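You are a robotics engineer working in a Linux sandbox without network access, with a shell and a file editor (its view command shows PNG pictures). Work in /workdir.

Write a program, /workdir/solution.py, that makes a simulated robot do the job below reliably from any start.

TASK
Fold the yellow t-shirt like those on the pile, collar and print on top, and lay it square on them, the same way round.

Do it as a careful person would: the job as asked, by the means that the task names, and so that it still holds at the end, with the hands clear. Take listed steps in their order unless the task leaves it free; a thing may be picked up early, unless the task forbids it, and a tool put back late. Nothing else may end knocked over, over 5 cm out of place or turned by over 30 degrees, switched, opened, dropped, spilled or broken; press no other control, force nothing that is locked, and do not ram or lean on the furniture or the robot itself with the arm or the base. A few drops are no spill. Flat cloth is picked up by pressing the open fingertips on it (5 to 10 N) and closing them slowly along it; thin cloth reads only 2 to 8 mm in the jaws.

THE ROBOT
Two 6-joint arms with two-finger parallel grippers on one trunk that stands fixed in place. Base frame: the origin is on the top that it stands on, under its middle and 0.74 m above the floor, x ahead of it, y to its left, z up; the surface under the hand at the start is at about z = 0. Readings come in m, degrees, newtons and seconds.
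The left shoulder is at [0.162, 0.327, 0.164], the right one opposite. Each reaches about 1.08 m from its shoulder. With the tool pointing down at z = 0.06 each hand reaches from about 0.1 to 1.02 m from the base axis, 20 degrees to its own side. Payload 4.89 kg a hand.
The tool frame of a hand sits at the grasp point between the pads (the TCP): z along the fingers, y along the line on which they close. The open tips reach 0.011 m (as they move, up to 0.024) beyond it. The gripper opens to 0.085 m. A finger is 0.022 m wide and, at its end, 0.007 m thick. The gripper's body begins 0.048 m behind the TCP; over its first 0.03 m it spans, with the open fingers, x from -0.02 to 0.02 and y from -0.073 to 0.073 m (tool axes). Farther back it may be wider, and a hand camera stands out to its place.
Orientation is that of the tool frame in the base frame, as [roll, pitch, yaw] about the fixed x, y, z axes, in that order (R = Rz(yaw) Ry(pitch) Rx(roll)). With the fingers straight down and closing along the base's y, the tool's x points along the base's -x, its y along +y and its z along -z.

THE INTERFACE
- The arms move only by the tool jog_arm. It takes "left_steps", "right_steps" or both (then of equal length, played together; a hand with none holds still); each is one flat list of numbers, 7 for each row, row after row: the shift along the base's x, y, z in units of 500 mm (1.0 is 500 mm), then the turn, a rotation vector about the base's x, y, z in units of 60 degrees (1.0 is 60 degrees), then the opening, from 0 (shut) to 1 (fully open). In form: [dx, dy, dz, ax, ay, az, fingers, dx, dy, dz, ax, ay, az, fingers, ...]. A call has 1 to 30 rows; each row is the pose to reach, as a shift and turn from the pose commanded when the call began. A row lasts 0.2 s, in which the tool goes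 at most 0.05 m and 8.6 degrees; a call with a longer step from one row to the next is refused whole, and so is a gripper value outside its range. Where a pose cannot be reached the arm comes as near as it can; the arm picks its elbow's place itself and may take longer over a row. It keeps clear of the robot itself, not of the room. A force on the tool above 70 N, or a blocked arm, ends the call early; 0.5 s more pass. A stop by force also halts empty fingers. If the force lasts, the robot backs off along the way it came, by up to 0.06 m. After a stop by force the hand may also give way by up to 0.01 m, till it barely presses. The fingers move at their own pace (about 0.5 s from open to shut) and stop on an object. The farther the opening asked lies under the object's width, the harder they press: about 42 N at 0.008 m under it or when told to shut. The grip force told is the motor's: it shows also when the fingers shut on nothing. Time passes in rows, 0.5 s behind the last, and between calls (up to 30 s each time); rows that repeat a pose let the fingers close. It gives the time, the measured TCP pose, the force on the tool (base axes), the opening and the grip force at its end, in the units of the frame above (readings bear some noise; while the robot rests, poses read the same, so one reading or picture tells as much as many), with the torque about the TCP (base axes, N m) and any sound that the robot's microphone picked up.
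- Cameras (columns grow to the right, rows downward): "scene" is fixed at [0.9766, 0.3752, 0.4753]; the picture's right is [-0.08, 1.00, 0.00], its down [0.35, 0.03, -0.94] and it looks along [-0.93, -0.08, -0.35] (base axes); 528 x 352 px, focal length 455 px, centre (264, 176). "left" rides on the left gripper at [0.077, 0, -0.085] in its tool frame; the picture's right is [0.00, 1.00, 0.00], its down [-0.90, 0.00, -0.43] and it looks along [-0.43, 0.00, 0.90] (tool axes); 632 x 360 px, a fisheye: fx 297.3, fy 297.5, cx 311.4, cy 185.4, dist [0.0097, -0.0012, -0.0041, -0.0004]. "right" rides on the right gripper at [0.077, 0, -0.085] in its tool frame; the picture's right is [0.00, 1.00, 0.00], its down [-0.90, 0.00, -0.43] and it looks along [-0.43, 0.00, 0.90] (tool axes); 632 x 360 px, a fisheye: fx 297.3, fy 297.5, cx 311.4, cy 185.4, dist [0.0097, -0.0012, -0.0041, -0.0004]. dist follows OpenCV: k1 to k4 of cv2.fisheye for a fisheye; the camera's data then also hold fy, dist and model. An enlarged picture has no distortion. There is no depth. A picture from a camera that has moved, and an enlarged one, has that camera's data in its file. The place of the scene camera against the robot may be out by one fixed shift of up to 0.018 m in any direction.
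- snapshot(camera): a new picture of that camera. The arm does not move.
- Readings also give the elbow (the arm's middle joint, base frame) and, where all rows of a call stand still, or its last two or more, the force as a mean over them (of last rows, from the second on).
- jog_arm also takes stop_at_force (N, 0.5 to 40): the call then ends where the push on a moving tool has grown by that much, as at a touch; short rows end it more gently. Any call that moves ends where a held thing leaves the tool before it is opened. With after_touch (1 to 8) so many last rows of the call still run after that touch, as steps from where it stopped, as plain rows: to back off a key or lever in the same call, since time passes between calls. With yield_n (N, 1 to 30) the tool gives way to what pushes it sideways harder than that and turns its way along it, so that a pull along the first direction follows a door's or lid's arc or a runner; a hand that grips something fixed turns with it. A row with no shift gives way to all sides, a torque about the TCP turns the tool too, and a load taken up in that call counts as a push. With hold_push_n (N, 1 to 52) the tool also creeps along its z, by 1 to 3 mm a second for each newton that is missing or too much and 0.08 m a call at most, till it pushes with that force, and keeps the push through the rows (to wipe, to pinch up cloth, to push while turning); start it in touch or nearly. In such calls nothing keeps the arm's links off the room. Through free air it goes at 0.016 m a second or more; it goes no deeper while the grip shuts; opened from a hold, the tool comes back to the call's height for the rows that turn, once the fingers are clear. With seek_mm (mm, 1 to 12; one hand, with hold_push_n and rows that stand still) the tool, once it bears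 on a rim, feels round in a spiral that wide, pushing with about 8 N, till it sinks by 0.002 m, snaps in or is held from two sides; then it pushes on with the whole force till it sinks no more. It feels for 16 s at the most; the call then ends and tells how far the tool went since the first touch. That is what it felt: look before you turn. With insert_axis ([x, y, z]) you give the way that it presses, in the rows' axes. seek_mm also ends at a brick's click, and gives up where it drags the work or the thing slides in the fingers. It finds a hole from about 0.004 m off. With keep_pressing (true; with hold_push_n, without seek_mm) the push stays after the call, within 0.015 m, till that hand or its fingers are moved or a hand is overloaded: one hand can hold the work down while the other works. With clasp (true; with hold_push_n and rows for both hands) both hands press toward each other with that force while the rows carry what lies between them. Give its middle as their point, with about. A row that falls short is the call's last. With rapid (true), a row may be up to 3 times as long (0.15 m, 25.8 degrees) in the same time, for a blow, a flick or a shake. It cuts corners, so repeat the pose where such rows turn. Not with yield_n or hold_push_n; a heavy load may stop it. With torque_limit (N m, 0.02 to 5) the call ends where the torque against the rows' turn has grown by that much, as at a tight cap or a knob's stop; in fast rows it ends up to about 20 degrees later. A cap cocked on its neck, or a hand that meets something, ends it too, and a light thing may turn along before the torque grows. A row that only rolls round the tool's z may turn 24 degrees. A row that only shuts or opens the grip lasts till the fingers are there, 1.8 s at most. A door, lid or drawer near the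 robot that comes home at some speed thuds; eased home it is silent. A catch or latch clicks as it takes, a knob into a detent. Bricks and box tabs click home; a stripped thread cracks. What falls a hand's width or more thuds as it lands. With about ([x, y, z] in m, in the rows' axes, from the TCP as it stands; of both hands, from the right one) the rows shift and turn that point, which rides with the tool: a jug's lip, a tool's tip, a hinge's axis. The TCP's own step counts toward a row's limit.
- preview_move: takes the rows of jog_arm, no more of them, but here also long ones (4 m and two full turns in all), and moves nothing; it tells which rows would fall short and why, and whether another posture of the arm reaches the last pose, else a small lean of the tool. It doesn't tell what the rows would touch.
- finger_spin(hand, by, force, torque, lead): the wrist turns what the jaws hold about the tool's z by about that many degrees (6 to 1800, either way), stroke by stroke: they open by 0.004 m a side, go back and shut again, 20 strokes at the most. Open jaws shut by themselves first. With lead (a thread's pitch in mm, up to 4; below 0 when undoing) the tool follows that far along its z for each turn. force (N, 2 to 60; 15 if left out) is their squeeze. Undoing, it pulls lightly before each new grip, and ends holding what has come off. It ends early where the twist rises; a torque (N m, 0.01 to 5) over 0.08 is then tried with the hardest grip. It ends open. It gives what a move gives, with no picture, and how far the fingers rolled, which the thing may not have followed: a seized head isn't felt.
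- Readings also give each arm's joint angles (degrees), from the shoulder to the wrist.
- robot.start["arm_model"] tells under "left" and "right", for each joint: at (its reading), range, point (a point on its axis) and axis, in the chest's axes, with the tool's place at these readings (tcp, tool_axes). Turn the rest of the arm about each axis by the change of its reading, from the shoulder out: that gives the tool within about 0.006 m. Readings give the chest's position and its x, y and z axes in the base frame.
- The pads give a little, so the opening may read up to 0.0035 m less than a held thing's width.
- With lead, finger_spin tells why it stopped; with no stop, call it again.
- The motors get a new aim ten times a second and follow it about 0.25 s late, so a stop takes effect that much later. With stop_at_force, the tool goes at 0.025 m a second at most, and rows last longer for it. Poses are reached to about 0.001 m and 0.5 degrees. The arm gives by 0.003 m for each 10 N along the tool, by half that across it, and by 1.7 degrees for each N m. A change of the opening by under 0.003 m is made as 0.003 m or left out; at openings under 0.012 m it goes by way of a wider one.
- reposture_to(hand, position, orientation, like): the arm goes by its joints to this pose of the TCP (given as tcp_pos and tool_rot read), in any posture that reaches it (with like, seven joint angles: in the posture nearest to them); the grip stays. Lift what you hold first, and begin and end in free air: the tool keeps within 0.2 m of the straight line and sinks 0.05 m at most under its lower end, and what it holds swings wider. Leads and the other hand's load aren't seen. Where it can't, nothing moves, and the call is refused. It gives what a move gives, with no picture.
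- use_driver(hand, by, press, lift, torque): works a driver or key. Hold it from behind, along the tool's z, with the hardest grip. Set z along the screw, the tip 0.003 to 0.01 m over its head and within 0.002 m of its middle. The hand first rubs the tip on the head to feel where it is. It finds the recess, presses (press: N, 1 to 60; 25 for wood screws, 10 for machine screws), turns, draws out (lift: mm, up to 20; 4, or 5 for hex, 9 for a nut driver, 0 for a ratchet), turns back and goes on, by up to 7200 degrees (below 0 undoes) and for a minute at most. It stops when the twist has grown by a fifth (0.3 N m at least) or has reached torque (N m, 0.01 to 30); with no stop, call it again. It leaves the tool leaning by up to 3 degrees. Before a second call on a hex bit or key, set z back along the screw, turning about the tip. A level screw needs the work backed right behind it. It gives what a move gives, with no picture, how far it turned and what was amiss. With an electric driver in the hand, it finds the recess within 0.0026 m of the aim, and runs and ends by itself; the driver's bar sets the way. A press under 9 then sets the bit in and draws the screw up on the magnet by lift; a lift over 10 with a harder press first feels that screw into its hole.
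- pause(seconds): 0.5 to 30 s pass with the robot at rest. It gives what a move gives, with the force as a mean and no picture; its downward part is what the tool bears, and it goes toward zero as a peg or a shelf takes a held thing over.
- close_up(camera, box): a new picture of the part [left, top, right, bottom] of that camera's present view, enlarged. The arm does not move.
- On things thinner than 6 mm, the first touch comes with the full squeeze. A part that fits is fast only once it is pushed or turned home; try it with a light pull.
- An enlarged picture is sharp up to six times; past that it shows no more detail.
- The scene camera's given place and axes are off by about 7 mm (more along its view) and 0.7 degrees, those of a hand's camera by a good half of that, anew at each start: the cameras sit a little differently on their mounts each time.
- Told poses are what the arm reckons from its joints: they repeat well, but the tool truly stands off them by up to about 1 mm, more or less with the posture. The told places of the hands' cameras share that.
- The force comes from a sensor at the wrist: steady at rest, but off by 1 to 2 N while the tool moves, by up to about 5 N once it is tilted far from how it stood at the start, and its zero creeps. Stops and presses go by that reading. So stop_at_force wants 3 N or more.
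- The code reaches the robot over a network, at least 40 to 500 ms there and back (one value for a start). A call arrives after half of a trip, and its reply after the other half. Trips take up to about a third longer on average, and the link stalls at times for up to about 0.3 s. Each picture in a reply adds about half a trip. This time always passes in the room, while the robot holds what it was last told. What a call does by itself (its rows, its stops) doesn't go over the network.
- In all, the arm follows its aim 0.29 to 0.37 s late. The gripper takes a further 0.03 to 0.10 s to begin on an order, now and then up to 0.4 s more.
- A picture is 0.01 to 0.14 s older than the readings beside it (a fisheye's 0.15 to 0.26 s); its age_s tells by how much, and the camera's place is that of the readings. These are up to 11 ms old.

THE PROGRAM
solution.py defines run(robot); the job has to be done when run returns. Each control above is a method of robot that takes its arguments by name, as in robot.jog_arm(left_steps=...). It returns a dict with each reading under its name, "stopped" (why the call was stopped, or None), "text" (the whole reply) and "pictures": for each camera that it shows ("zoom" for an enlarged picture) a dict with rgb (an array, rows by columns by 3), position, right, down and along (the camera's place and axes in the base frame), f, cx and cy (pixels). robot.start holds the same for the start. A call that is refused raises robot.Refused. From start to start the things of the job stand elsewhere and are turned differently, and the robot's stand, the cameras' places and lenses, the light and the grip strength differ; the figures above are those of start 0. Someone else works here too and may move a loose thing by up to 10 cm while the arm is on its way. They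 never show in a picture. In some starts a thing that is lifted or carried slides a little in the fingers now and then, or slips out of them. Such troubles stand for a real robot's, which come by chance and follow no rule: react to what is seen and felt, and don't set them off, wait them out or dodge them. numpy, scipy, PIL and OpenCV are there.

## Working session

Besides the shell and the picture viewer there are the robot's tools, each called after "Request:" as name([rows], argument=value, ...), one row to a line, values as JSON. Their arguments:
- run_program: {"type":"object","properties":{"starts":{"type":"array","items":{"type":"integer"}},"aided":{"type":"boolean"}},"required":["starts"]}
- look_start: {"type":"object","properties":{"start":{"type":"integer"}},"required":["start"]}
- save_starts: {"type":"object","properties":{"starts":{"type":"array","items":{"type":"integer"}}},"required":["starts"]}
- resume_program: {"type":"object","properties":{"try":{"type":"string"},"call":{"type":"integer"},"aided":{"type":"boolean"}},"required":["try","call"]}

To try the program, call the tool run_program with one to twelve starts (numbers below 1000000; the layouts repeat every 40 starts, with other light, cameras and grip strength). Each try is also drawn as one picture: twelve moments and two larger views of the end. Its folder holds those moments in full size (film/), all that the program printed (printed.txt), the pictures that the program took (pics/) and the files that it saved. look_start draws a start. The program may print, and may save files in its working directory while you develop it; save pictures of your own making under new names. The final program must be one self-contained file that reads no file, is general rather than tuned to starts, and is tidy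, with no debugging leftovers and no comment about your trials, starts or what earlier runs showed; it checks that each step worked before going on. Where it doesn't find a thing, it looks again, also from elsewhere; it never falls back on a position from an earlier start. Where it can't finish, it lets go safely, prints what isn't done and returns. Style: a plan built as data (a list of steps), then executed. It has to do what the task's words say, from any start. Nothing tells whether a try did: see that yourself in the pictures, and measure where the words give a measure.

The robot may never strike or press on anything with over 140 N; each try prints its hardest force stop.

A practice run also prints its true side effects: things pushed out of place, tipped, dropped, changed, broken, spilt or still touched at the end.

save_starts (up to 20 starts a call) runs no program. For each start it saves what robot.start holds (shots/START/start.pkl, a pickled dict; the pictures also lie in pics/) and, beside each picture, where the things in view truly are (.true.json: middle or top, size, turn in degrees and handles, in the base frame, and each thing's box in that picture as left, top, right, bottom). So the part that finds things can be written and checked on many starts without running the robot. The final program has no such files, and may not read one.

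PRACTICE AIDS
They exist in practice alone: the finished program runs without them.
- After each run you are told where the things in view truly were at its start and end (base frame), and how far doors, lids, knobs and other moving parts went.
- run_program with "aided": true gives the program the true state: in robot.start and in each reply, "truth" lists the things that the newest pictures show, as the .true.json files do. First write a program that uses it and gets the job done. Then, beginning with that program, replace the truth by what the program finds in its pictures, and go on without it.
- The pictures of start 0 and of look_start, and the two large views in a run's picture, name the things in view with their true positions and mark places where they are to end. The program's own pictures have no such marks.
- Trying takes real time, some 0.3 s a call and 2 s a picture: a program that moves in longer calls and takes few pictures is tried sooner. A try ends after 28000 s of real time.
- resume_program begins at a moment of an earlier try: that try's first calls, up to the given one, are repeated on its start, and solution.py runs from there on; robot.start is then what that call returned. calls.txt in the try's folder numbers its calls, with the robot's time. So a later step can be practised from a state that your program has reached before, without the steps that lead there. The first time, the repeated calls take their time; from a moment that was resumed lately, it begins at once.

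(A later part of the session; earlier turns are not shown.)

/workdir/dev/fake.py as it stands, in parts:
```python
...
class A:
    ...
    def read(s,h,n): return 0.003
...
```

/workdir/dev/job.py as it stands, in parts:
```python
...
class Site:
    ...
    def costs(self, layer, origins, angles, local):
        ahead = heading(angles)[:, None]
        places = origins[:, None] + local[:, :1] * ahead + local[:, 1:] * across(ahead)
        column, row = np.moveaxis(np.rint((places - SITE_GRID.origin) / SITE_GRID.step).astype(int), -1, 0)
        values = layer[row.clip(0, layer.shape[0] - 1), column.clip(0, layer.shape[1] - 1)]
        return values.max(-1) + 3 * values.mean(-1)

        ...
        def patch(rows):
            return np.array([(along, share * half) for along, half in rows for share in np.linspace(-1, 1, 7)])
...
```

```bash
cd /workdir/dev; cat job.py dev.py fake.py truth.py
```

```text
from vision import *
import dev  # DEV

# ---------------------------------------------------------------- room on the table
SHIRT_LENGTH, SHIRT_WIDTH = 0.43, 0.32
FOLDED_HALF_WIDTH = 0.088
WIDE_GRID = Grid((0.3, 0), np.array([0.65, 0.95]), 0.0025)
SITE_GRID = Grid((0.3, 0), np.array([0.9, 1.2]), 0.01)


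class Site:
    """What it costs to have cloth lie at each place: over the rim, or near the pile or the robot."""

    def __init__(self, table, pile):
        p = SITE_GRID.points
        self.rim = np.minimum(table.outside(p) + 0.035, 0.2).clip(0) ** 2 * 400
        gaps = [pile.outside(p) - 0.02, norm(p) - 0.07] + [norm(p - base[:2]) - 0.11 for base in BASES]
        self.things = sum(np.minimum(0.04 - gap, 0.1).clip(0) ** 2 for gap in gaps) * 700
        room = np.min(gaps + [-table.outside(p), 0.3 - abs(p[..., X] - 0.33), 0.4 - abs(p[..., Y])], 0)
        self.middle = p.reshape(-1, 2)[room.argmax()]

    def costs(self, layer, origins, angles, local):
        ahead = heading(angles)[:, None]
        places = origins[:, None] + local[:, :1] * ahead + local[:, 1:] * across(ahead)
        column, row = np.moveaxis(np.rint((places - SITE_GRID.origin) / SITE_GRID.step).astype(int), -1, 0)
        values = layer[row.clip(0, layer.shape[0] - 1), column.clip(0, layer.shape[1] - 1)]
        return values.max(-1) + 3 * values.mean(-1)

    def placings(self, profile, angles):
        """The roomiest origins for each bearing of a patch with this profile of (distance ahead, half width)."""
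        def patch(rows):
            return np.array([(along, share * half) for along, half in rows for share in np.linspace(-1, 1, 7)])
        spots = np.stack(np.meshgrid(np.arange(-0.1, 0.7, 0.015), np.arange(-0.55, 0.55, 0.015)), -1).reshape(-1, 2)
        length, found = profile[-1][0], []
        for angle in angles:
            turned = np.full(len(spots), float(angle))
            cost = self.costs(self.rim + self.things, spots, turned, patch(profile))
            cost += 0.3 * self.costs(self.things, spots, turned, patch([(length + 0.06, 0.13)]))
            cost += 6 * norm(spots + length / 2 * heading(angle) - (0.35, 0)) ** 2
            order = np.argsort(cost)
            found += [(*spots[k], angle, cost[k]) for k in order[[0, 2, 5, 9, 14, 22, 34, 50, 75, 110]]]
        found = np.array(found)
        return found[:, :2], found[:, 2], found[:, 3]


FLAT_PROFILE = [(0, 0.16), (0.08, 0.16), (0.16, 0.16), (0.23, 0.17), (0.3, 0.205), (0.37, 0.17), (0.43, 0.06)]
# Where the hands must get to when they fold a shirt whose hem is at the origin and whose collar lies along x.
FOLD_REACHES = [[mark([(0.03, side * a), (0.32, side * b)], 0, side * 90) for a, b in ((0.14, 0.19), (0.04, 0))]
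                for side in (1, -1)] + [[mark([(along, -0.08), (along, 0.08)], 0, 180) for along in (0.02, 0.38)]]


def lay_marks(half, length, facing, lean):
    """Marks that lay a hanging cloth out along x and draw it straight, ending with the grips beside the origin."""
    def at(along, height, lean=0.0, free=48):
        return mark([(along, half[0]), (along, half[1])], height, facing, lean, 0, free)
    marks = [at(length + 0.08, length + 0.04), at(0.75 * length + 0.04, 0.75 * length),
             at(0.5 * length, 0.48 * length, lean / 3), at(0.25 * length, 0.2 * length, 2 * lean / 3),
             at(0.05, 0.02, lean, 36), at(0.015, 0.008, lean, 36)]
    return marks + release_marks(marks[-1], np.array([180.0, 180.0]))


def swing_marks(start, end):
    """Marks that carry two grips from one mark to another, turning them about their middle."""
    turn, middle = end[..., 0, FACING] - start[0, FACING], start[:, :2].mean(0)
    spans, marks = start[:, :2] - middle, []
    for share in (0.25, 0.5, 0.75):
        m, ahead = start + (end - start) * share, heading(turn * share)[..., None, :]
        m[..., :2] = m[..., :2].mean(-2, keepdims=True) + spans[:, :1] * ahead + spans[:, 1:] * across(ahead)
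        marks.append(m)
    return np.stack(marks, -3)


def plan_lay(site, held, way, flips, is_hem):
    """The best way to lay out what hangs from the held mark, and the places that it will cover."""
    half = norm(held[0, :2] - held[1, :2]) / 2
    length = 0.41 if half < 0.19 else 0.34
    profile = FLAT_PROFILE if is_hem else [(length * s, half + 0.02 + (0.13 - half) * s) for s in np.linspace(0, 1, 6)]
    options = []
    for flip in flips:
        facing = 0.0 if flip else 180.0
        origins, angles, costs = site.placings(profile, held[0, FACING] - facing + np.arange(-120, 121, 7.5))
        sides = dot(held[:, :2] - held[:, :2].mean(0), across(heading(held[0, FACING] - facing)))
        strokes = placed(lay_marks(sides, length, facing, 40 if flip else -25), origins, angles)
        strokes = np.concatenate([swing_marks(held, strokes[:, 0]), strokes], 1)
        costs += np.sqrt(crowding(upright_frames(strokes[:, [1, 3, 5, 8, 14]], way.hands, way.turns)).max(-1)) / 2
        costs += abs(strokes[:, -1, 0, FACING] - held[0, FACING]) / 300 + 0.3 * flip
        for reach in FOLD_REACHES if is_hem else []:
            marks = placed(reach, origins, angles)
            costs += np.sqrt(np.min([crowding(upright_frames(marks, *c)).max(-1) for c in choices(marks)], 0)) / 3
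        options += [(costs[k], strokes[k], Box(origins[k], angles[k], (0, 0))) for k in np.argsort(costs)[:8]]
    tried = []
    for cost, stroke, box in sorted(options, key=lambda option: option[0]):
        lay = Way(stroke, way.hands, way.turns)
        tried.append((cost + lay.cost, lay, box))
        if lay.room > 0.003:
            break
    cost, lay, box = min(tried, key=lambda option: option[0])
    dev.log('lay', box.centre, box.angle, 'cost', cost, 'room', lay.room, len(tried))  # DEV
    return lay, box.place([(along, side * width) for along, width in profile for side in (1, -1)])


# ---------------------------------------------------------------- the job
SURVEY = np.array([[[0.40, 0.27, 0.58, 0, -20, 0, 1], [0.40, -0.27, 0.58, 0, -20, 0, 1]],
                   [[0.36, 0.33, 0.52, 50, -20, 0, 1], [0.36, -0.33, 0.52, -50, -20, 0, 1]],
                   [[0.38, 0.20, 0.46, -50, -20, 0, 1], [0.38, -0.20, 0.46, 50, -20, 0, 1]]], float)
PINCH_MARKS = 10


class Setback(Exception):
    """A step did not work."""


def fringe(places, margin):
    """Places on the rim of what the given ones span, and a margin beyond."""
    ways = heading(np.arange(0, 360, 20.0))
    return places[(ways @ places.T).argmax(-1)] + margin * ways


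class Job:
    def __init__(self, robot):
        self.robot, self.arms = robot, Arms(robot)
        self.mounts = np.zeros((2, 6))
        self.table = self.pile = self.cloth = None
        self.expected = None

    # -------------------------------------------------------- looking
    def go(self, frame, rest=0):
        self.arms.move(route(self.arms.frame, frame) + [frame] * rest, 0.11)

    def snapshot(self, hand):
        return Picture(self.robot.snapshot(camera=HANDS[hand])["pictures"][HANDS[hand]], hand)

    def note_pile(self, picture):
        pile = find_pile(picture.from_above(self.mounts, WIDE_GRID, PILE_TOP), WIDE_GRID, self.table)
        self.pile = pile or self.pile
        return pile is not None

    def cloth_in(self, picture, grid, height=0.006):
        camera = picture.camera(self.mounts)[0]
        over_pile = camera[:2] + (grid.points - camera[:2]) * (camera[2] - PILE_TOP) / (camera[2] - height)
        hidden = np.minimum(self.pile.outside(grid.points), self.pile.outside(over_pile)) < 0.012
        return find_cloth(picture.from_above(self.mounts, grid, height), grid, self.table, hidden)

    def survey(self):
        pictures = []
        for frame in SURVEY:
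            self.go(frame, rest=3)
            pictures += [self.snapshot(hand) for hand in (0, 1)]
        images = [picture.from_above(self.mounts, WIDE_GRID) for picture in pictures]
        self.table = find_table(images, WIDE_GRID)
        if self.table is None:
            raise Setback("the table's rim was not found")
        self.mounts = find_mounts(pictures, images, WIDE_GRID, self.table)
        self.table = find_table([p.from_above(self.mounts, WIDE_GRID) for p in pictures], WIDE_GRID) or self.table
        if not any(self.note_pile(picture) for picture in pictures):
            raise Setback("the pile was not found")
        cloths = [cloth for cloth in (self.cloth_in(picture, WIDE_GRID) for picture in pictures[:2]) if cloth]
        if not cloths:
            raise Setback("the loose shirt was not found")
        self.expected = max(cloths, key=lambda cloth: cloth.area).outline
        dev.log('survey', self.table.centre, self.table.angle, self.table.half, self.pile.centre, self.pile.angle, find_mounts.info, self.mounts.ravel() * 1000)  # DEV

    def look_from_above(self, places):
        """Takes a hand's camera over the places and returns its picture."""
        hand, frame = viewpoint(places, self.arms.frame)
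        self.go(frame, rest=3)
        return self.snapshot(hand)

    def enlarge(self, picture, places):
        pixels = picture.pixels(self.mounts, places, 0.0)
        size = picture.data["rgb"].shape[1::-1]
        box = [*np.clip(pixels.min(0), 0, size), *np.clip(pixels.max(0), 0, size)]
        reply = self.robot.close_up(camera=HANDS[picture.hand], box=[int(v) for v in box])
        dev.truth(reply)  # DEV
        return Picture(reply["pictures"]["zoom"], picture.hand)

    def look(self, height=0.006):
        """Finds the loose shirt anew, where it is expected or else wherever it shows, and the pile with it."""
        places = fringe(self.expected, 0.03)
        for _ in range(3):
            picture = self.look_from_above(places)
            self.note_pile(picture)
            cloth = self.cloth_in(picture, WIDE_GRID)
            if cloth is None:
                self.survey()
                places = fringe(self.expected, 0.03)
                continue
            places = fringe(cloth.outline, 0.015)
            if hidden_share(self.arms.frame, picture.hand, places) == 0:
                break
            places = fringe(cloth.outline, 0.05)
        low, high = places.min(0), places.max(0)
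        grid = Grid((low + high) / 2, (high - low) / 2 + 0.06, 0.001)
        self.cloth = self.cloth_in(self.enlarge(picture, fringe(places, 0.04)), grid, height)
        if self.cloth is None:
            raise Setback("the loose shirt was not found")
        self.expected = self.cloth.outline
        dev.cloth(self)  # DEV
        return self.cloth

    # -------------------------------------------------------- handling
    def holding(self, hands):
        return [0.0006 < self.arms.read(h, "gripper_width") < 0.03 for h in hands]

    def pinch(self, way):
        """Does the first marks of a stroke, which pinch the cloth; tells which grips took it."""
        self.arms.move(route(self.arms.frame, way.frames[0]) + [way.frames[1]] * 2, 0.11)
        self.arms.resync()
        self.arms.move(way.frames[2:PINCH_MARKS])
        return self.holding(way.hands)

    def stretch(self, way, most):
        """Draws the hands apart till the cloth between them is taut; returns the mark that they then hold."""
        held, start = way.marks[-1].copy(), self.arms.frame.copy()
        span = held[0, :2] - held[1, :2]
        apart = np.outer((0.5, -0.5), unit(span))
        goal = start.copy()
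        goal[way.hands, :2] += apart * max(most - norm(span), 0.002)
        self.arms.play(rows_through([start, goal], 0.005), stop_at_force=3.5)
        held[:, :2] += (self.arms.frame - start)[way.hands, :2] - 0.004 * apart
        return held

    def spread(self, edges, facings, depth, flips, is_hem, most):
        """Pinches two places on the cloth's rim, lifts it, pulls it taut between them and lays it out."""
        site, strokes = Site(self.table, self.pile), []
        for order in ([0, 1], [1, 0]):
            marks = pinch_marks(edges[order], facings[order], depth)
            held = marks[-1]
            span = held[0, :2] - held[1, :2]
            turn = wrap(90 - bearing(span))
            square = bearing(span) + 90 * np.sign(dot(heading(facings).sum(0), across(span)) + 1e-9)
            facing = held[:, FACING] + wrap(square - held[:, FACING])
            marks.append(mark(held[:, :2], 0.08, held[:, FACING]))
            middle = held[:, :2].mean(0)
            for share in (0.15, 0.4, 0.7, 1):
                spans = np.outer((0.5, -0.5), norm(span) * heading(bearing(span) + turn * share))
                turned = held[:, FACING] + (facing + turn - held[:, FACING]) * share
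                marks.append(mark(middle + (site.middle - middle) * share + spans, 0.47 * share ** 0.5, turned))
            strokes.append(marks)
        way = best_way(strokes, [(0, 1)])
        dev.log('pick', way.cost, way.room)  # DEV
        if not all(self.pinch(way)):
            self.arms.move(way.frames[PINCH_MARKS - 2::-3])
            return False
        self.arms.move(way.frames[PINCH_MARKS:])
        held = self.stretch(way, most)
        dev.log('span', norm(held[0, :2] - held[1, :2]), self.holding((0, 1)))  # DEV
        way.turns = np.array(way.turns) + held[:, FACING] - held[0, FACING]
        held[:, FACING] = held[0, FACING]
        lay, self.expected = plan_lay(site, held, way, flips, is_hem)
        self.arms.move(lay.frames[:9])
        self.arms.move(lay.frames[9:])
        return True
import os,sys,pickle,cv2,numpy as np,time
np.set_printoptions(precision=3,suppress=True,linewidth=200)
N=0; T=None; PILE=None
def start():
    sys.stdout=open('log.txt','w',buffering=1)
    return int(os.getcwd().split('start')[-1].split('_')[0])
def log(*a): print(*[np.round(x,3) if isinstance(x,(float,np.floating)) else x for x in a],flush=True)
def truth(r):
    global T; T=None
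    for t in r.get('truth',[]):
        if 'own_corners' in t: T=t
def draw(c,marks=()):
    im=np.clip(c.image*105,0,255).astype(np.uint8); px=lambda p:tuple(((np.array(p[:2])-c.grid.origin)/c.grid.step).astype(int).tolist())
    for p,col in marks: cv2.circle(im,px(p),7,col,2)
    return np.ascontiguousarray(im.transpose(1,0,2)[::-1,::-1,::-1])
def cloth(job):
    global N; c=job.cloth; N+=1
    pickle.dump(dict(image=c.image.astype(np.float16),origin=c.grid.origin,step=c.grid.step,mask=c.mask,T=T,table=(job.table.centre,job.table.angle,job.table.half),pile=(job.pile.centre,job.pile.angle)),open(f'c{N:02d}.pkl','wb'))
    log('LOOK',N,'t',job.arms.reply['time_s'],'area',c.area,'pile',job.pile.centre,job.pile.angle,T and (T['own_corners'][:2],T['lies_open'],T['top_z']))
    show(c)
def show(c,pts=()):
    m=[(p,(255,0,0)) for p in pts]
    if T: m+=[(p,(0,80,255)) for p in T['own_corners'][:2]]+[(T['neck'],(0,255,0))]
    im=draw(c,m); S=640; h,w=im.shape[:2]; out=np.zeros((max(S,h),max(S,w),3),np.uint8); a,b=(out.shape[0]-h)//2,(out.shape[1]-w)//2; out[a:a+h,b:b+w]=im
    a,b=(out.shape[0]-S)//2,(out.shape[1]-S)//2; cv2.imwrite(f'c{N:02d}.jpg',out[a:a+S,b:b+S])
# offline dry run of the planners with a real survey
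import pickle,time,sys
from job import *
class A:
    def __init__(s): s.frame=SURVEY[-1].copy(); s.worst=1; s.t=0
    def move(s,fr,step=0.048,**k):
        r=rows_through([s.frame,*fr],step); c=clearance(r).min(); s.worst=min(s.worst,c); s.frame=r[-1]; s.t+=len(r)*0.2+0.7
    def play(s,r,**k): s.frame=r[-1]
    def resync(s): pass
    def read(s,h,n): return 0.003
def job(k):
    d=f'/workdir/runs/021_start{k}'; P,T=pickle.load(open(d+'/survey.pkl','rb')); P=[Picture(p,i%2) for i,p in enumerate(P)]
    j=Job.__new__(Job); j.arms=A(); j.mounts,j.table=pickle.load(open(d+'/cal.pkl','rb')); j.pile=None; any(j.note_pile(p) for p in P); j.cloth=j.cloth_in(P[0],WIDE_GRID); return j
if __name__=='__main__':
  out=[]
  for k in (2,9,19,21,22,23,24,25,30,28,7,14):
    j=job(k); c=j.cloth; idx,fac=c.corners(); P=c.outline[idx]; ok=j.pile.outside(P)>0.04; P,fac=P[ok],fac[ok]; D=norm(P[:,None]-P); pair=np.array(np.unravel_index(D.argmax(),D.shape))
    t=time.time(); h,f=viewpoint(fringe(c.outline,0.03),j.arms.frame); j.go(f); print('==',k,'view',h,f[h],hidden_share(f,h,fringe(c.outline,0.03)),round(time.time()-t,1))
    j.spread(P[pair],fac[pair],0.028,(0,1),True,0.28); h,f=viewpoint(fringe(j.expected,0.03),j.arms.frame); j.go(f); print('  worst',round(j.arms.worst,3),'sim',round(j.arms.t),'cpu',round(time.time()-t,1),hidden_share(f,h,fringe(j.expected,0.03)))
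    im=np.clip(c.image*90,0,255).astype(np.uint8); e=j.expected; e=np.vstack([e[::2],e[::-2]]); cv2.polylines(im,[((e-c.grid.origin)/c.grid.step).astype(np.int32)],True,(255,0,0),2); out.append(im.transpose(1,0,2)[::-1,::-1,::-1][40:460,100:660])
  cv2.imwrite('v.png',cv2.resize(np.vstack([np.hstack(out[i:i+4]) for i in (0,4,8)]),None,fx=0.7,fy=0.7,interpolation=cv2.INTER_AREA))
import json,glob,numpy as np
def layout(k):
    for f in sorted(glob.glob(f'/workdir/shots/{k%40}/pics/*.true.json')):
        T=json.load(open(f))['things']; P=[t for t in T if 'folded' in t['name']]; S=[t for t in T if 'own_corners' in t]
        if P: top=max(P,key=lambda t:t['centre'][2]); return np.array(top['centre'][:2]),top['yaw']+90,(np.array(S[0]['centre'][:2]) if S else None),top
    return np.array([0.13,0.19]),-150,None,{'size':[0,0],'foot_top_z':[0,0]}
```

```bash
cd /workdir/dev; sed -i 's/0.2).clip(0) \*\* 2 \* 400/0.2).clip(0) ** 2 * 700/' job.py; python3 - <<'E'
s=open('job.py').read()
s=s.replace("""            cost += 0.3 * self.costs(self.things, spots, turned, patch([(length + 0.06, 0.13)]))
""","""            cost += 0.3 * self.costs(self.things, spots, turned, patch([(length + 0.06, 0.13)]))
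            cost += self.costs(self.rim, spots, turned, patch(profile[:1]))
""")
open('job.py','w').write(s)
E
time python3 fake.py
```

```text
== 2 view 1 [  0.325  -0.05    0.52    5.392 -20.      0.      1.   ] 0.0 0.0
pick 0.42 0.021
span 0.276 [True, True]
lay [ 0.185 -0.085] -555.0 cost 10.123 room 0.003 2
  worst 0.003 sim 23 cpu 2.5 0.0
== 9 view 0 [  0.286   0.004   0.52  -37.579 -20.      0.      1.   ] 0.0 0.0
pick 0.177 0.011
span 0.276 [True, True]
lay [0.605 0.14 ] -180.0 cost 1.64 room 0.012 1
  worst 0.011 sim 21 cpu 1.9 0.0
== 19 view 1 [  0.433  -0.056   0.52   19.78  -20.      0.      1.   ] 0.0 0.1
pick 0.0 0.033
span 0.276 [True, True]
lay [0.5   0.035] -135.0 cost 3.159 room 0.013 1
  worst 0.013 sim 21 cpu 1.9 0.0
== 21 view 0 [  0.372   0.028   0.52  -75.715 -20.      0.      1.   ] 0.0 0.1
pick 0.0 0.025
span 0.276 [True, True]
lay [0.11  0.005] 15.0 cost 1.747 room 0.016 1
  worst 0.014 sim 20 cpu 2.1 0.0
== 22 view 1 [  0.352  -0.02    0.52   29.687 -20.      0.      1.   ] 0.0 0.1
pick 0.024 0.018
span 0.276 [True, True]
lay [ 0.095 -0.1  ] -15.0 cost 9.491 room 0.004 1
  worst 0.004 sim 21 cpu 2.2 0.0
== 23 view 1 [  0.342  -0.042   0.52    3.851 -20.      0.      1.   ] 0.0 0.1
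pick 0.0 0.042
span 0.276 [True, True]
lay [ 0.26  -0.145] -255.0 cost 14.624 room 0.006 9
  worst 0.007 sim 23 cpu 2.9 0.0
== 24 view 1 [  0.422  -0.048   0.52   -4.572 -20.      0.      1.   ] 0.0 0.0
pick 0.0 0.042
span 0.276 [True, True]
lay [ 0.095 -0.01 ] -360.0 cost 2.999 room 0.015 1
  worst 0.006 sim 22 cpu 2.3 0.0
== 25 view 1 [  0.354   0.023   0.52   81.055 -20.      0.      1.   ] 0.0 0.1
pick 0.0 0.026
span 0.276 [True, True]
lay [ 0.575 -0.1  ] -540.0 cost 1.102 room 0.01 1
  worst 0.01 sim 22 cpu 2.2 0.0
== 30 view 0 [  0.326   0.036   0.52   -6.018 -20.      0.      1.   ] 0.0 0.1
pick 0.0 0.023
span 0.276 [True, True]
lay [ 0.035 -0.04 ] -7.5 cost 17.2 room -0.001 16
  worst -0.001 sim 21 cpu 3.7 0.0
== 28 view 1 [  0.368   0.007   0.52   78.749 -20.      0.      1.   ] 0.0 0.0
pick 0.136 0.011
span 0.276 [True, True]
lay [ 0.56  -0.205] -187.5 cost 8.09 room 0.006 1
  worst 0.006 sim 20 cpu 2.1 0.0
== 7 view 1 [  0.411   0.05    0.52  133.425 -20.      0.      1.   ] 0.0 0.0
pick 0.0 0.041
span 0.276 [True, True]
lay [ 0.605 -0.055] -180.0 cost 0.328 room 0.021 1
  worst 0.021 sim 21 cpu 1.9 0.0
== 14 view 0 [   0.362   -0.047    0.52  -108.199  -20.       0.       1.   ] 0.0 0.1
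pick 0.0 0.038
span 0.276 [True, True]
lay [ 0.59 -0.1 ] -180.0 cost 0.925 room 0.012 1
  worst 0.012 sim 20 cpu 1.8 0.0
real	0m34.054s
user	0m30.949s
sys	0m0.331s
```

View /workdir/dev/v.png

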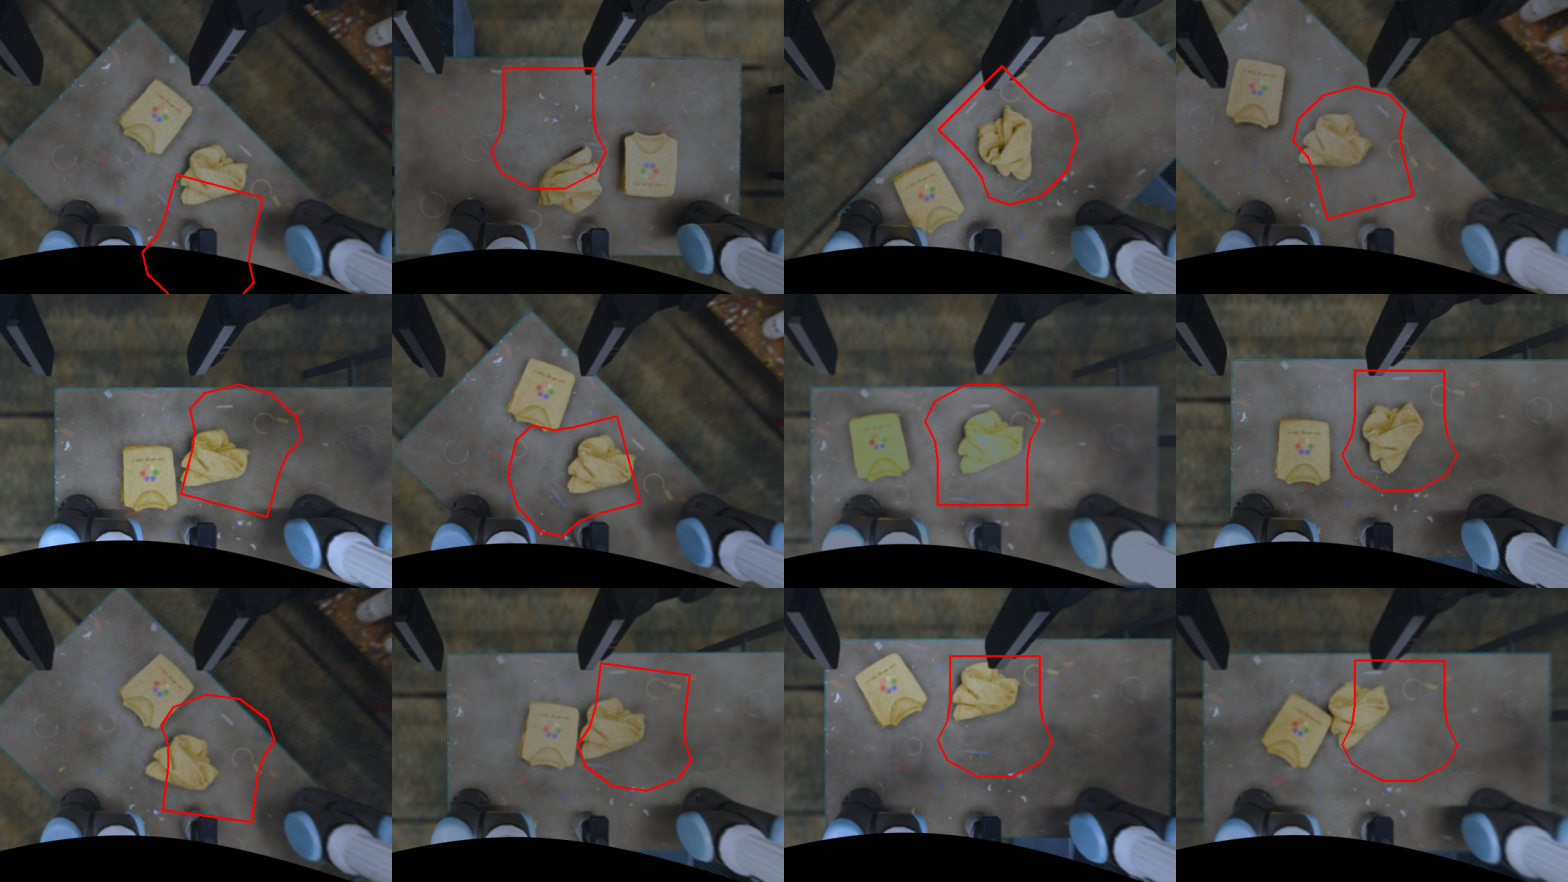

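Request:
run_program(starts=[41,43,44,46,87,88,89,90,131,132,133,134], aided=true)

```text
start 41: the program ran to its end; ended at 186 s after 80 calls; force stops 0; side effects: none; picture: runs/022_start41/film.png
truly, at the start (base frame, m): yellow painting t-shirt middle [0.43, 0.046, 0.026], its own corners (two of the hem, then the upper outer ends) [[0.412, 0.041, 0.001], [0.474, 0.016, 0.001], [0.514, 0.001, 0.005], [0.333, 0.064, 0.001]], the middle of its top edge [0.501, -0.044, 0.001], 24% lying open; folded yellow t-shirt middle [0.329, 0.319, 0.031], turned 122.0 degrees; folded yellow t-shirt middle [0.327, 0.331, 0.01], turned 119.0 degrees
truly, at the end (base frame, m): yellow painting t-shirt middle [0.351, -0.044, 0.006], its own corners (two of the hem, then the upper outer ends) [[0.114, -0.152, 0.002], [0.165, 0.126, 0.003], [0.465, 0.099, 0.001], [0.406, -0.205, 0.001]], the middle of its top edge [0.546, -0.077, 0.002], 86% lying open

start 43: the program ran to its end; ended at 177 s after 77 calls; force stops 0; side effects: none; picture: runs/022_start43/film.png
truly, at the start (base frame, m): yellow painting t-shirt middle [0.335, -0.006, 0.026], its own corners (two of the hem, then the upper outer ends) [[0.317, -0.001, 0.001], [0.354, -0.056, 0.001], [0.379, -0.091, 0.005], [0.264, 0.063, 0.001]], the middle of its top edge [0.343, -0.121, 0.001], 24% lying open; folded yellow t-shirt middle [0.313, 0.291, 0.031], turned 122.0 degrees; folded yellow t-shirt middle [0.311, 0.302, 0.01], turned 119.0 degrees
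truly, at the end (base frame, m): yellow painting t-shirt middle [0.314, -0.075, 0.006], its own corners (two of the hem, then the upper outer ends) [[0.133, 0.129, 0.002], [0.097, -0.176, 0.011], [0.364, -0.238, 0.001], [0.413, 0.092, 0.001]], the middle of its top edge [0.515, -0.112, 0.002], 88% lying open

start 44: the program ran to its end; ended at 180 s after 77 calls; force stops 0; side effects: none; picture: runs/022_start44/film.png
truly, at the start (base frame, m): yellow painting t-shirt middle [0.406, 0.05, 0.026], its own corners (two of the hem, then the upper outer ends) [[0.387, 0.047, 0.001], [0.444, 0.013, 0.001], [0.481, -0.009, 0.005], [0.313, 0.083, 0.001]], the middle of its top edge [0.461, -0.051, 0.001], 24% lying open; folded yellow t-shirt middle [0.374, 0.312, 0.031], turned 94.0 degrees; folded yellow t-shirt middle [0.372, 0.318, 0.01], turned 91.0 degrees
truly, at the end (base frame, m): yellow painting t-shirt middle [0.392, -0.188, 0.016], its own corners (two of the hem, then the upper outer ends) [[0.337, -0.096, 0.002], [0.165, -0.159, 0.01], [0.458, -0.203, 0.029], [0.606, -0.125, 0.011]], the middle of its top edge [0.511, -0.243, 0.007], 44% lying open; folded yellow t-shirt middle [0.374, 0.312, 0.031], turned 94.0 degrees; folded yellow t-shirt middle [0.372, 0.318, 0.01], turned 91.0 degrees

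start 46: the program ran to its end; ended at 174 s after 76 calls; force stops 0; side effects: none; picture: runs/022_start46/film.png
truly, at the start (base frame, m): yellow painting t-shirt middle [0.41, -0.099, 0.026], its own corners (two of the hem, then the upper outer ends) [[0.391, -0.099, 0.001], [0.444, -0.14, 0.001], [0.478, -0.165, 0.005], [0.321, -0.056, 0.001]], the middle of its top edge [0.454, -0.205, 0.001], 24% lying open; folded yellow t-shirt middle [0.455, 0.191, 0.031], turned 120.0 degrees; folded yellow t-shirt middle [0.453, 0.202, 0.01], turned 118.0 degrees
truly, at the end (base frame, m): yellow painting t-shirt middle [0.377, -0.103, 0.006], its own corners (two of the hem, then the upper outer ends) [[0.616, -0.017, 0.002], [0.569, -0.273, 0.008], [0.213, -0.232, 0.021], [0.335, 0.055, 0.001]], the middle of its top edge [0.185, -0.067, 0.012], 83% lying open

start 87: the program ran to its end; ended at 186 s after 75 calls; force stops 0; side effects: none; picture: runs/022_start87/film.png
truly, at the start (base frame, m): yellow painting t-shirt middle [0.474, -0.008, 0.026], its own corners (two of the hem, then the upper outer ends) [[0.456, -0.001, 0.001], [0.49, -0.059, 0.001], [0.512, -0.095, 0.005], [0.407, 0.065, 0.001]], the middle of its top edge [0.475, -0.123, 0.001], 24% lying open; folded yellow t-shirt middle [0.478, 0.311, 0.031], turned 121.0 degrees; folded yellow t-shirt middle [0.475, 0.322, 0.01], turned 118.0 degrees
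truly, at the end (base frame, m): yellow painting t-shirt middle [0.368, -0.074, 0.005], its own corners (two of the hem, then the upper outer ends) [[0.181, 0.11, 0.004], [0.154, -0.194, 0.011], [0.422, -0.232, 0.001], [0.461, 0.069, 0.001]], the middle of its top edge [0.567, -0.096, 0.002], 88% lying open

start 88: the program ran to its end; ended at 189 s after 79 calls; force stops 0; side effects: none; picture: runs/022_start88/film.png
truly, at the start (base frame, m): yellow painting t-shirt middle [0.379, -0.089, 0.026], its own corners (two of the hem, then the upper outer ends) [[0.361, -0.093, 0.001], [0.421, -0.123, 0.001], [0.459, -0.141, 0.005], [0.284, -0.064, 0.001]], the middle of its top edge [0.442, -0.186, 0.001], 24% lying open; folded yellow t-shirt middle [0.339, 0.266, 0.031], turned 65.0 degrees; folded yellow t-shirt middle [0.345, 0.267, 0.01], turned 62.0 degrees
truly, at the end (base frame, m): yellow painting t-shirt middle [0.393, -0.095, 0.005], its own corners (two of the hem, then the upper outer ends) [[0.61, -0.242, 0.002], [0.602, 0.076, 0.006], [0.319, 0.072, 0.001], [0.312, -0.25, 0.001]], the middle of its top edge [0.194, -0.102, 0.002], 87% lying open; folded yellow t-shirt middle [0.339, 0.266, 0.031], turned 65.0 degrees; folded yellow t-shirt middle [0.345, 0.267, 0.01], turned 62.0 degrees

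start 89: the program ran to its end; ended at 163 s after 64 calls; force stops 0; side effects: cs shirt is still touched; picture: runs/022_start89/film.png
truly, at the start (base frame, m): yellow painting t-shirt middle [0.204, 0.06, 0.026], its own corners (two of the hem, then the upper outer ends) [[0.223, 0.06, 0.001], [0.171, 0.101, 0.001], [0.138, 0.127, 0.005], [0.292, 0.015, 0.001]], the middle of its top edge [0.163, 0.167, 0.001], 24% lying open; folded yellow t-shirt middle [0.267, -0.203, 0.031], turned -93.0 degrees
truly, at the end (base frame, m): yellow painting t-shirt middle [0.467, 0.177, 0.006], its own corners (two of the hem, then the upper outer ends) [[0.516, -0.096, 0.013], [0.384, 0.155, 0.017], [0.569, 0.417, 0.016], [0.276, 0.078, 0.002]], the middle of its top edge [0.374, 0.309, 0.002], 63% lying open; folded yellow t-shirt middle [0.267, -0.203, 0.031], turned -93.0 degrees; folded yellow t-shirt middle [0.265, -0.214, 0.01], turned -95.0 degrees

start 90: the program ran to its end; ended at 185 s after 75 calls; force stops 0; side effects: none; picture: runs/022_start90/film.png
truly, at the start (base frame, m): yellow painting t-shirt middle [0.395, -0.026, 0.026], its own corners (two of the hem, then the upper outer ends) [[0.377, -0.022, 0.001], [0.419, -0.074, 0.001], [0.447, -0.106, 0.005], [0.319, 0.036, 0.001]], the middle of its top edge [0.414, -0.14, 0.001], 24% lying open; folded yellow t-shirt middle [0.321, 0.283, 0.031], turned 66.0 degrees; folded yellow t-shirt middle [0.327, 0.285, 0.01], turned 63.0 degrees
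truly, at the end (base frame, m): yellow painting t-shirt middle [0.329, -0.045, 0.006], its own corners (two of the hem, then the upper outer ends) [[0.15, 0.144, 0.007], [0.11, -0.134, 0.011], [0.386, -0.211, 0.001], [0.425, 0.099, 0.001]], the middle of its top edge [0.534, -0.075, 0.002], 86% lying open

start 131: the program ran to its end; ended at 187 s after 78 calls; force stops 0; side effects: none; picture: runs/022_start131/film.png
truly, at the start (base frame, m): yellow painting t-shirt middle [0.483, -0.071, 0.026], its own corners (two of the hem, then the upper outer ends) [[0.464, -0.069, 0.001], [0.512, -0.116, 0.001], [0.542, -0.146, 0.005], [0.4, -0.017, 0.001]], the middle of its top edge [0.513, -0.182, 0.001], 24% lying open; folded yellow t-shirt middle [0.376, 0.296, 0.031], turned 92.0 degrees; folded yellow t-shirt middle [0.377, 0.304, 0.01], turned 89.0 degrees
truly, at the end (base frame, m): yellow painting t-shirt middle [0.382, -0.038, 0.005], its own corners (two of the hem, then the upper outer ends) [[0.2, 0.157, 0.002], [0.142, -0.157, 0.007], [0.428, -0.197, 0.008], [0.459, 0.109, 0.001]], the middle of its top edge [0.582, -0.069, 0.002], 89% lying open; folded yellow t-shirt middle [0.376, 0.296, 0.031], turned 92.0 degrees; folded yellow t-shirt middle [0.377, 0.304, 0.01], turned 89.0 degrees

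start 132: the program ran to its end; ended at 196 s after 80 calls; force stops 0; side effects: none; picture: runs/022_start132/film.png
truly, at the start (base frame, m): yellow painting t-shirt middle [0.347, 0.001, 0.026], its own corners (two of the hem, then the upper outer ends) [[0.328, 0.0, 0.001], [0.382, -0.039, 0.001], [0.416, -0.064, 0.005], [0.258, 0.043, 0.001]], the middle of its top edge [0.392, -0.105, 0.001], 24% lying open; folded yellow t-shirt middle [0.38, 0.265, 0.031], turned 123.0 degrees; folded yellow t-shirt middle [0.377, 0.276, 0.01], turned 120.0 degrees
truly, at the end (base frame, m): yellow painting t-shirt middle [0.265, -0.375, 0.009], its own corners (two of the hem, then the upper outer ends) [[0.1, -0.186, 0.005], [0.312, -0.195, 0.002], [0.407, -0.455, 0.001], [0.36, -0.317, 0.01]], the middle of its top edge [0.295, -0.554, 0.014], 49% lying open; folded yellow t-shirt middle [0.38, 0.265, 0.031], turned 123.0 degrees; folded yellow t-shirt middle [0.377, 0.276, 0.01], turned 120.0 degrees

start 133: the program ran to its end; ended at 95 s after 43 calls; force stops 0; side effects: none; picture: runs/022_start133/film.png
truly, at the start (base frame, m): yellow painting t-shirt middle [0.335, -0.089, 0.026], its own corners (two of the hem, then the upper outer ends) [[0.317, -0.095, 0.001], [0.38, -0.118, 0.001], [0.42, -0.133, 0.005], [0.238, -0.073, 0.001]], the middle of its top edge [0.408, -0.178, 0.001], 24% lying open; folded yellow t-shirt middle [0.293, 0.238, 0.031], turned 88.0 degrees; folded yellow t-shirt middle [0.295, 0.249, 0.01], turned 86.0 degrees
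truly, at the end (base frame, m): yellow painting t-shirt middle [0.249, -0.329, 0.01], its own corners (two of the hem, then the upper outer ends) [[0.268, -0.143, 0.002], [0.142, -0.154, 0.002], [0.321, -0.344, 0.001], [0.399, -0.353, 0.007]], the middle of its top edge [0.254, -0.541, 0.006], 55% lying open; folded yellow t-shirt middle [0.293, 0.238, 0.031], turned 88.0 degrees; folded yellow t-shirt middle [0.295, 0.249, 0.01], turned 86.0 degrees

start 134: the program ran to its end; ended at 192 s after 83 calls; force stops 0; side effects: none; picture: runs/022_start134/film.png
truly, at the start (base frame, m): yellow painting t-shirt middle [0.403, 0.06, 0.026], its own corners (two of the hem, then the upper outer ends) [[0.384, 0.058, 0.001], [0.441, 0.022, 0.001], [0.477, 0.0, 0.005], [0.311, 0.095, 0.001]], the middle of its top edge [0.457, -0.042, 0.001], 24% lying open; folded yellow t-shirt middle [0.336, 0.268, 0.031], turned 58.0 degrees; folded yellow t-shirt middle [0.343, 0.27, 0.01], turned 56.0 degrees
truly, at the end (base frame, m): yellow painting t-shirt middle [0.377, -0.084, 0.007], its own corners (two of the hem, then the upper outer ends) [[0.591, 0.057, 0.004], [0.581, -0.202, 0.002], [0.312, -0.222, 0.001], [0.275, 0.063, 0.001]], the middle of its top edge [0.177, -0.114, 0.008], 82% lying open; folded yellow t-shirt middle [0.336, 0.268, 0.031], turned 58.0 degrees; folded yellow t-shirt middle [0.343, 0.27, 0.01], turned 56.0 degrees
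```

```bash
cd /workdir; cat dev/mont.py; for d in runs/022_*; do echo "== $d"; grep -v '^  \[' $d/log.txt | grep -v '^ACT\|^ \[' | cut -c1-150 | awk '/^LOOK/{printf "L%s a=%s; ", $2,$6; next} /^span/{printf "span %s %s %s; ", $2,$3,$4; next} /^lay/{next} /^pick/{next} {print}'; echo; done; ls runs/022_start41
```

```text
import sys,glob,cv2,numpy as np,os
cols,w=int(sys.argv[1]),int(sys.argv[2]); ims=[]
for pat in sys.argv[3:]:
    for f in sorted(glob.glob(pat)):
        im=cv2.imread(f); s=w/im.shape[1]; im=cv2.resize(im,None,fx=s,fy=s,interpolation=cv2.INTER_AREA if s<1 else cv2.INTER_CUBIC)[:, :w]
        im=np.pad(im,((0,0),(0,w-im.shape[1]),(0,0)))
        cv2.putText(im,f.replace('runs/','').replace('start','').replace('.png','').replace('.jpg','')[-28:],(3,12),0,0.4,(0,255,255),1); ims.append(im)
rows=[]
for i in range(0,len(ims),cols):
    r=ims[i:i+cols]; h=max(m.shape[0] for m in r); r=[np.pad(m,((0,h-m.shape[0]),(0,0),(0,0))) for m in r]
    r=np.hstack(r); rows.append(np.pad(r,((0,0),(0,w*cols-r.shape[1]),(0,0))))
if os.path.exists('/workdir/dev/v.png'): os.remove('/workdir/dev/v.png')
cv2.imwrite('/workdir/dev/v.png',np.vstack(rows))
== runs/022_start131
survey [ 0.31 -0.07] 0.0 [0.356 0.624] [0.377 0.296] -177.732 (128, np.float64(3.651916924963694), np.float64(0.32608905831049695)) [ 2.662  1.33   1.
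L1 a=0.035; span 0.308 [np.True_, np.True_]; L2 a=0.117; span 0.51 [np.True_, np.True_]; L3 a=0.078; span 0.516 [np.True_, np.True_]; L4 a=0.085; span 0.516 [np.True_, np.True_]; L5 a=0.094; span 0.512 [np.True_, np.True_]; L6 a=0.106; span 0.298 [np.True_, np.True_]; L7 a=0.133; span 0.305 [np.True_, np.True_]; L8 a=0.134; 
== runs/022_start132
survey [ 0.208 -0.07 ] 0.0 [0.358 0.624] [0.38  0.267] -146.164 (203, np.float64(4.9393878690841), np.float64(0.3861997959425656)) [ 6.644  1.207  0.9
L1 a=0.035; span 0.301 [np.True_, np.True_]; L2 a=0.115; span 0.439 [np.True_, np.True_]; L3 a=0.082; span 0.463 [np.True_, np.True_]; L4 a=0.081; span 0.481 [np.True_, np.True_]; L5 a=0.086; span 0.479 [np.True_, np.True_]; L6 a=0.084; span 0.516 [np.True_, np.True_]; L7 a=0.086; span 0.492 [np.True_, np.True_]; L8 a=0.071; 
== runs/022_start133
survey [ 0.21 -0.12] 0.0 [0.356 0.622] [0.296 0.238] -180.0 (171, np.float64(5.027368730067483), np.float64(0.2895381547152881)) [ 5.507  1.575  8.494
L1 a=0.035; span 0.301 [np.True_, np.True_]; L2 a=0.11; span 0.459 [np.True_, np.True_]; L3 a=0.088; span 0.509 [np.True_, np.True_]; L4 a=0.081; Traceback (most recent call last):
  File "solution.py", line 24, in run
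    if j.spread(E,F,0.028,(0,) if hem else (0,1),hem,0.33 if hem else 0.52):
       ~~~~~~~~^^^^^^^^^^^^^^^^^^^^^^^^^^^^^^^^^^^^^^^^^^^^^^^^^^^^^^^^^^^^
  File "/workdir/dev/job.py", line 243, in spread
    if not all(self.pinch(way)):
               ~~~~~~~~~~^^^^^
  File "/workdir/dev/job.py", line 208, in pinch
    self.arms.move(route(self.arms.frame, way.frames[0]) + [way.frames[1]] * 2, 0.11)
    ~~~~~~~~~~~~~~^^^^^^^^^^^^^^^^^^^^^^^^^^^^^^^^^^^^^^^^^^^^^^^^^^^^^^^^^^^^^^^^^^^
  File "/workdir/dev/motion.py", line 188, in move
    raise Blocked(self.reply["stopped"] or "a hand fell short")
motion.Blocked: a hand fell short

== runs/022_start134
survey [ 0.26 -0.02] 0.0 [0.358 0.622] [0.338 0.265] 148.038 (168, np.float64(4.508062462339257), np.float64(0.2916052365868893)) [  3.726  -0.508   9
L1 a=0.033; span 0.297 [np.True_, np.True_]; L2 a=0.115; span 0.482 [np.True_, np.True_]; L3 a=0.104; span 0.516 [np.True_, np.True_]; L4 a=0.036; span 0.351 [np.True_, np.True_]; L5 a=0.115; span 0.294 [np.True_, np.True_]; L6 a=0.126; span 0.308 [np.True_, np.True_]; L7 a=0.123; span 0.31 [np.True_, np.True_]; L8 a=0.124; 
== runs/022_start41
survey [ 0.26 -0.02] 0.0 [0.358 0.622] [0.33  0.318] -146.205 (186, np.float64(3.2949189124758247), np.float64(0.39411078947343414)) [ 2.219  1.651 -0
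L1 a=0.035; span 0.291 [np.True_, np.True_]; L2 a=0.118; span 0.338 [np.True_, np.True_]; L3 a=0.125; span 0.322 [np.True_, np.True_]; L4 a=0.131; span 0.234 [np.True_, np.True_]; L5 a=0.134; span 0.308 [np.True_, np.True_]; L6 a=0.13; span 0.305 [np.True_, np.True_]; L7 a=0.129; span 0.305 [np.True_, np.True_]; L8 a=0.13; 
== runs/022_start43
survey [ 0.208 -0.07 ] 0.0 [0.358 0.624] [0.317 0.29 ] -148.448 (262, np.float64(4.665013922116406), np.float64(0.34515963724242316)) [-3.905 -1.065  
L1 a=0.035; span 0.329 [np.True_, np.False_]; L2 a=0.051; L3 a=0.049; span 0.216 [np.True_, np.True_]; L4 a=0.106; span 0.306 [np.True_, np.True_]; L5 a=0.109; span 0.272 [np.True_, np.True_]; L6 a=0.134; span 0.298 [np.True_, np.True_]; L7 a=0.136; span 0.3 [np.True_, np.True_]; L8 a=0.135; 
== runs/022_start44
survey [ 0.262 -0.02 ] 0.0 [0.356 0.622] [0.377 0.312] -174.455 (186, np.float64(4.438283292777359), np.float64(0.33091609088098384)) [-0.229 -1.928  
L1 a=0.035; span 0.302 [np.True_, np.True_]; L2 a=0.114; span 0.319 [np.True_, np.True_]; L3 a=0.121; span 0.329 [np.True_, np.True_]; L4 a=0.128; span 0.272 [np.True_, np.True_]; L5 a=0.122; span 0.276 [np.True_, np.True_]; L6 a=0.124; span 0.29 [np.True_, np.True_]; L7 a=0.126; span 0.301 [np.False_, np.True_]; L8 a=0.061; 
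== runs/022_start46
survey [ 0.31 -0.12] 0.0 [0.356 0.622] [0.457 0.191] -149.234 (198, np.float64(5.0546346782798235), np.float64(0.30281557752846744)) [ 1.63   3.683  1
L1 a=0.035; span 0.311 [np.True_, np.True_]; L2 a=0.109; span 0.25 [np.True_, np.True_]; L3 a=0.112; span 0.274 [np.True_, np.True_]; L4 a=0.119; span 0.387 [np.True_, np.True_]; L5 a=0.124; span 0.297 [np.True_, np.True_]; L6 a=0.121; span 0.289 [np.True_, np.True_]; L7 a=0.124; span 0.313 [np.True_, np.True_]; L8 a=0.126; 
== runs/022_start87
survey [ 0.311 -0.069] 89.5 [0.624 0.358] [0.482 0.311] -148.558 (167, np.float64(3.081008580181371), np.float64(0.21868862093528396)) [-0.311 -4.109 
L1 a=0.035; span 0.289 [np.True_, np.True_]; L2 a=0.118; span 0.478 [np.True_, np.True_]; L3 a=0.094; span 0.499 [np.True_, np.True_]; L4 a=0.107; span 0.286 [np.True_, np.True_]; L5 a=0.14; span 0.305 [np.True_, np.True_]; L6 a=0.133; span 0.303 [np.True_, np.True_]; L7 a=0.135; span 0.301 [np.True_, np.True_]; L8 a=0.136; 
== runs/022_start88
survey [ 0.31  -0.122] 0.0 [0.356 0.624] [0.339 0.261] 155.72 (184, np.float64(4.36705266814627), np.float64(0.30484405506046863)) [-0.978  2.141  5.2
L1 a=0.034; span 0.292 [np.True_, np.True_]; L2 a=0.117; span 0.426 [np.True_, np.True_]; L3 a=0.099; span 0.307 [np.True_, np.True_]; L4 a=0.052; span 0.471 [np.True_, np.True_]; L5 a=0.075; span 0.443 [np.True_, np.True_]; L6 a=0.11; span 0.277 [np.True_, np.True_]; L7 a=0.128; span 0.303 [np.True_, np.True_]; L8 a=0.13; 
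== runs/022_start89
survey [0.29  0.072] 0.0 [0.356 0.622] [ 0.264 -0.198] -1.964 (185, np.float64(1.8248540496030863), np.float64(0.25253886439766116)) [-0.836  0.149 -1
L1 a=0.035; span 0.292 [np.True_, np.True_]; L2 a=0.118; span 0.504 [np.True_, np.True_]; L3 a=0.032; span 0.347 [np.True_, np.True_]; L4 a=0.112; span 0.516 [np.True_, np.True_]; L5 a=0.091; span 0.481 [np.True_, np.True_]; L6 a=0.081; span 0.516 [np.True_, np.True_]; Traceback (most recent call last):
  File "solution.py", line 24, in run
    if j.spread(E,F,0.028,(0,) if hem else (0,1),hem,0.33 if hem else 0.52):
       ~~~~~~~~^^^^^^^^^^^^^^^^^^^^^^^^^^^^^^^^^^^^^^^^^^^^^^^^^^^^^^^^^^^^
  File "/workdir/dev/job.py", line 252, in spread
    self.arms.move(lay.frames[:9])
    ~~~~~~~~~~~~~~^^^^^^^^^^^^^^^^
  File "/workdir/dev/motion.py", line 188, in move
    raise Blocked(self.reply["stopped"] or "a hand fell short")
motion.Blocked: stopped in row 22 (left hand): the arm was blocked (forearm on something outside); the commanded pose is now the measured one

== runs/022_start90
survey [ 0.26 -0.02] 0.0 [0.358 0.622] [0.322 0.28 ] 157.173 (185, np.float64(2.6385673659008457), np.float64(0.26919653427226464)) [ 0.99   0.393 -1.
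L1 a=0.034; span 0.298 [np.True_, np.True_]; L2 a=0.12; span 0.489 [np.True_, np.True_]; L3 a=0.094; span 0.467 [np.True_, np.True_]; L4 a=0.105; span 0.297 [np.True_, np.True_]; L5 a=0.133; span 0.315 [np.True_, np.False_]; L6 a=0.06; span 0.272 [np.True_, np.True_]; L7 a=0.13; span 0.29 [np.True_, np.True_]; L8 a=0.13; 
c01.jpg
c01.pkl
c02.jpg
c02.pkl
c03.jpg
c03.pkl
c04.jpg
c04.pkl
c05.jpg
c05.pkl
c06.jpg
c06.pkl
c07.jpg
c07.pkl
c08.jpg
c08.pkl
calls.txt
film
film.png
log.txt
pics
printed.txt
solution.py
```

```bash
cd /workdir; cat > dev/sheet.py <<'E'
import sys,glob,cv2,numpy as np
run=sys.argv[1]; w=int(sys.argv[2]); ks=sys.argv[3:]
rows=[]
for k in ks:
    fs=sorted(glob.glob(f'/workdir/runs/{run}_start{k}/c[0-9][0-9].jpg')); ims=[cv2.resize(cv2.imread(f),(w,w),interpolation=cv2.INTER_AREA) for f in fs]
    for i,im in enumerate(ims): cv2.putText(im,f'{k}:{i+1}',(3,14),0,0.5,(255,255,255),1)
    rows.append(ims)
n=min(max(map(len,rows)),1920//w); out=[]
for r in rows:
    for i in range(0,max(len(r),1),n): out.append(np.hstack(r[i:i+n]+[np.zeros((w,w,3),np.uint8)]*(n-len(r[i:i+n]))))
cv2.imwrite('/workdir/dev/v.png',np.vstack(out))
E
python3 dev/sheet.py 022 240 41 43 44 46 87 88
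```

```text
(no output)
```

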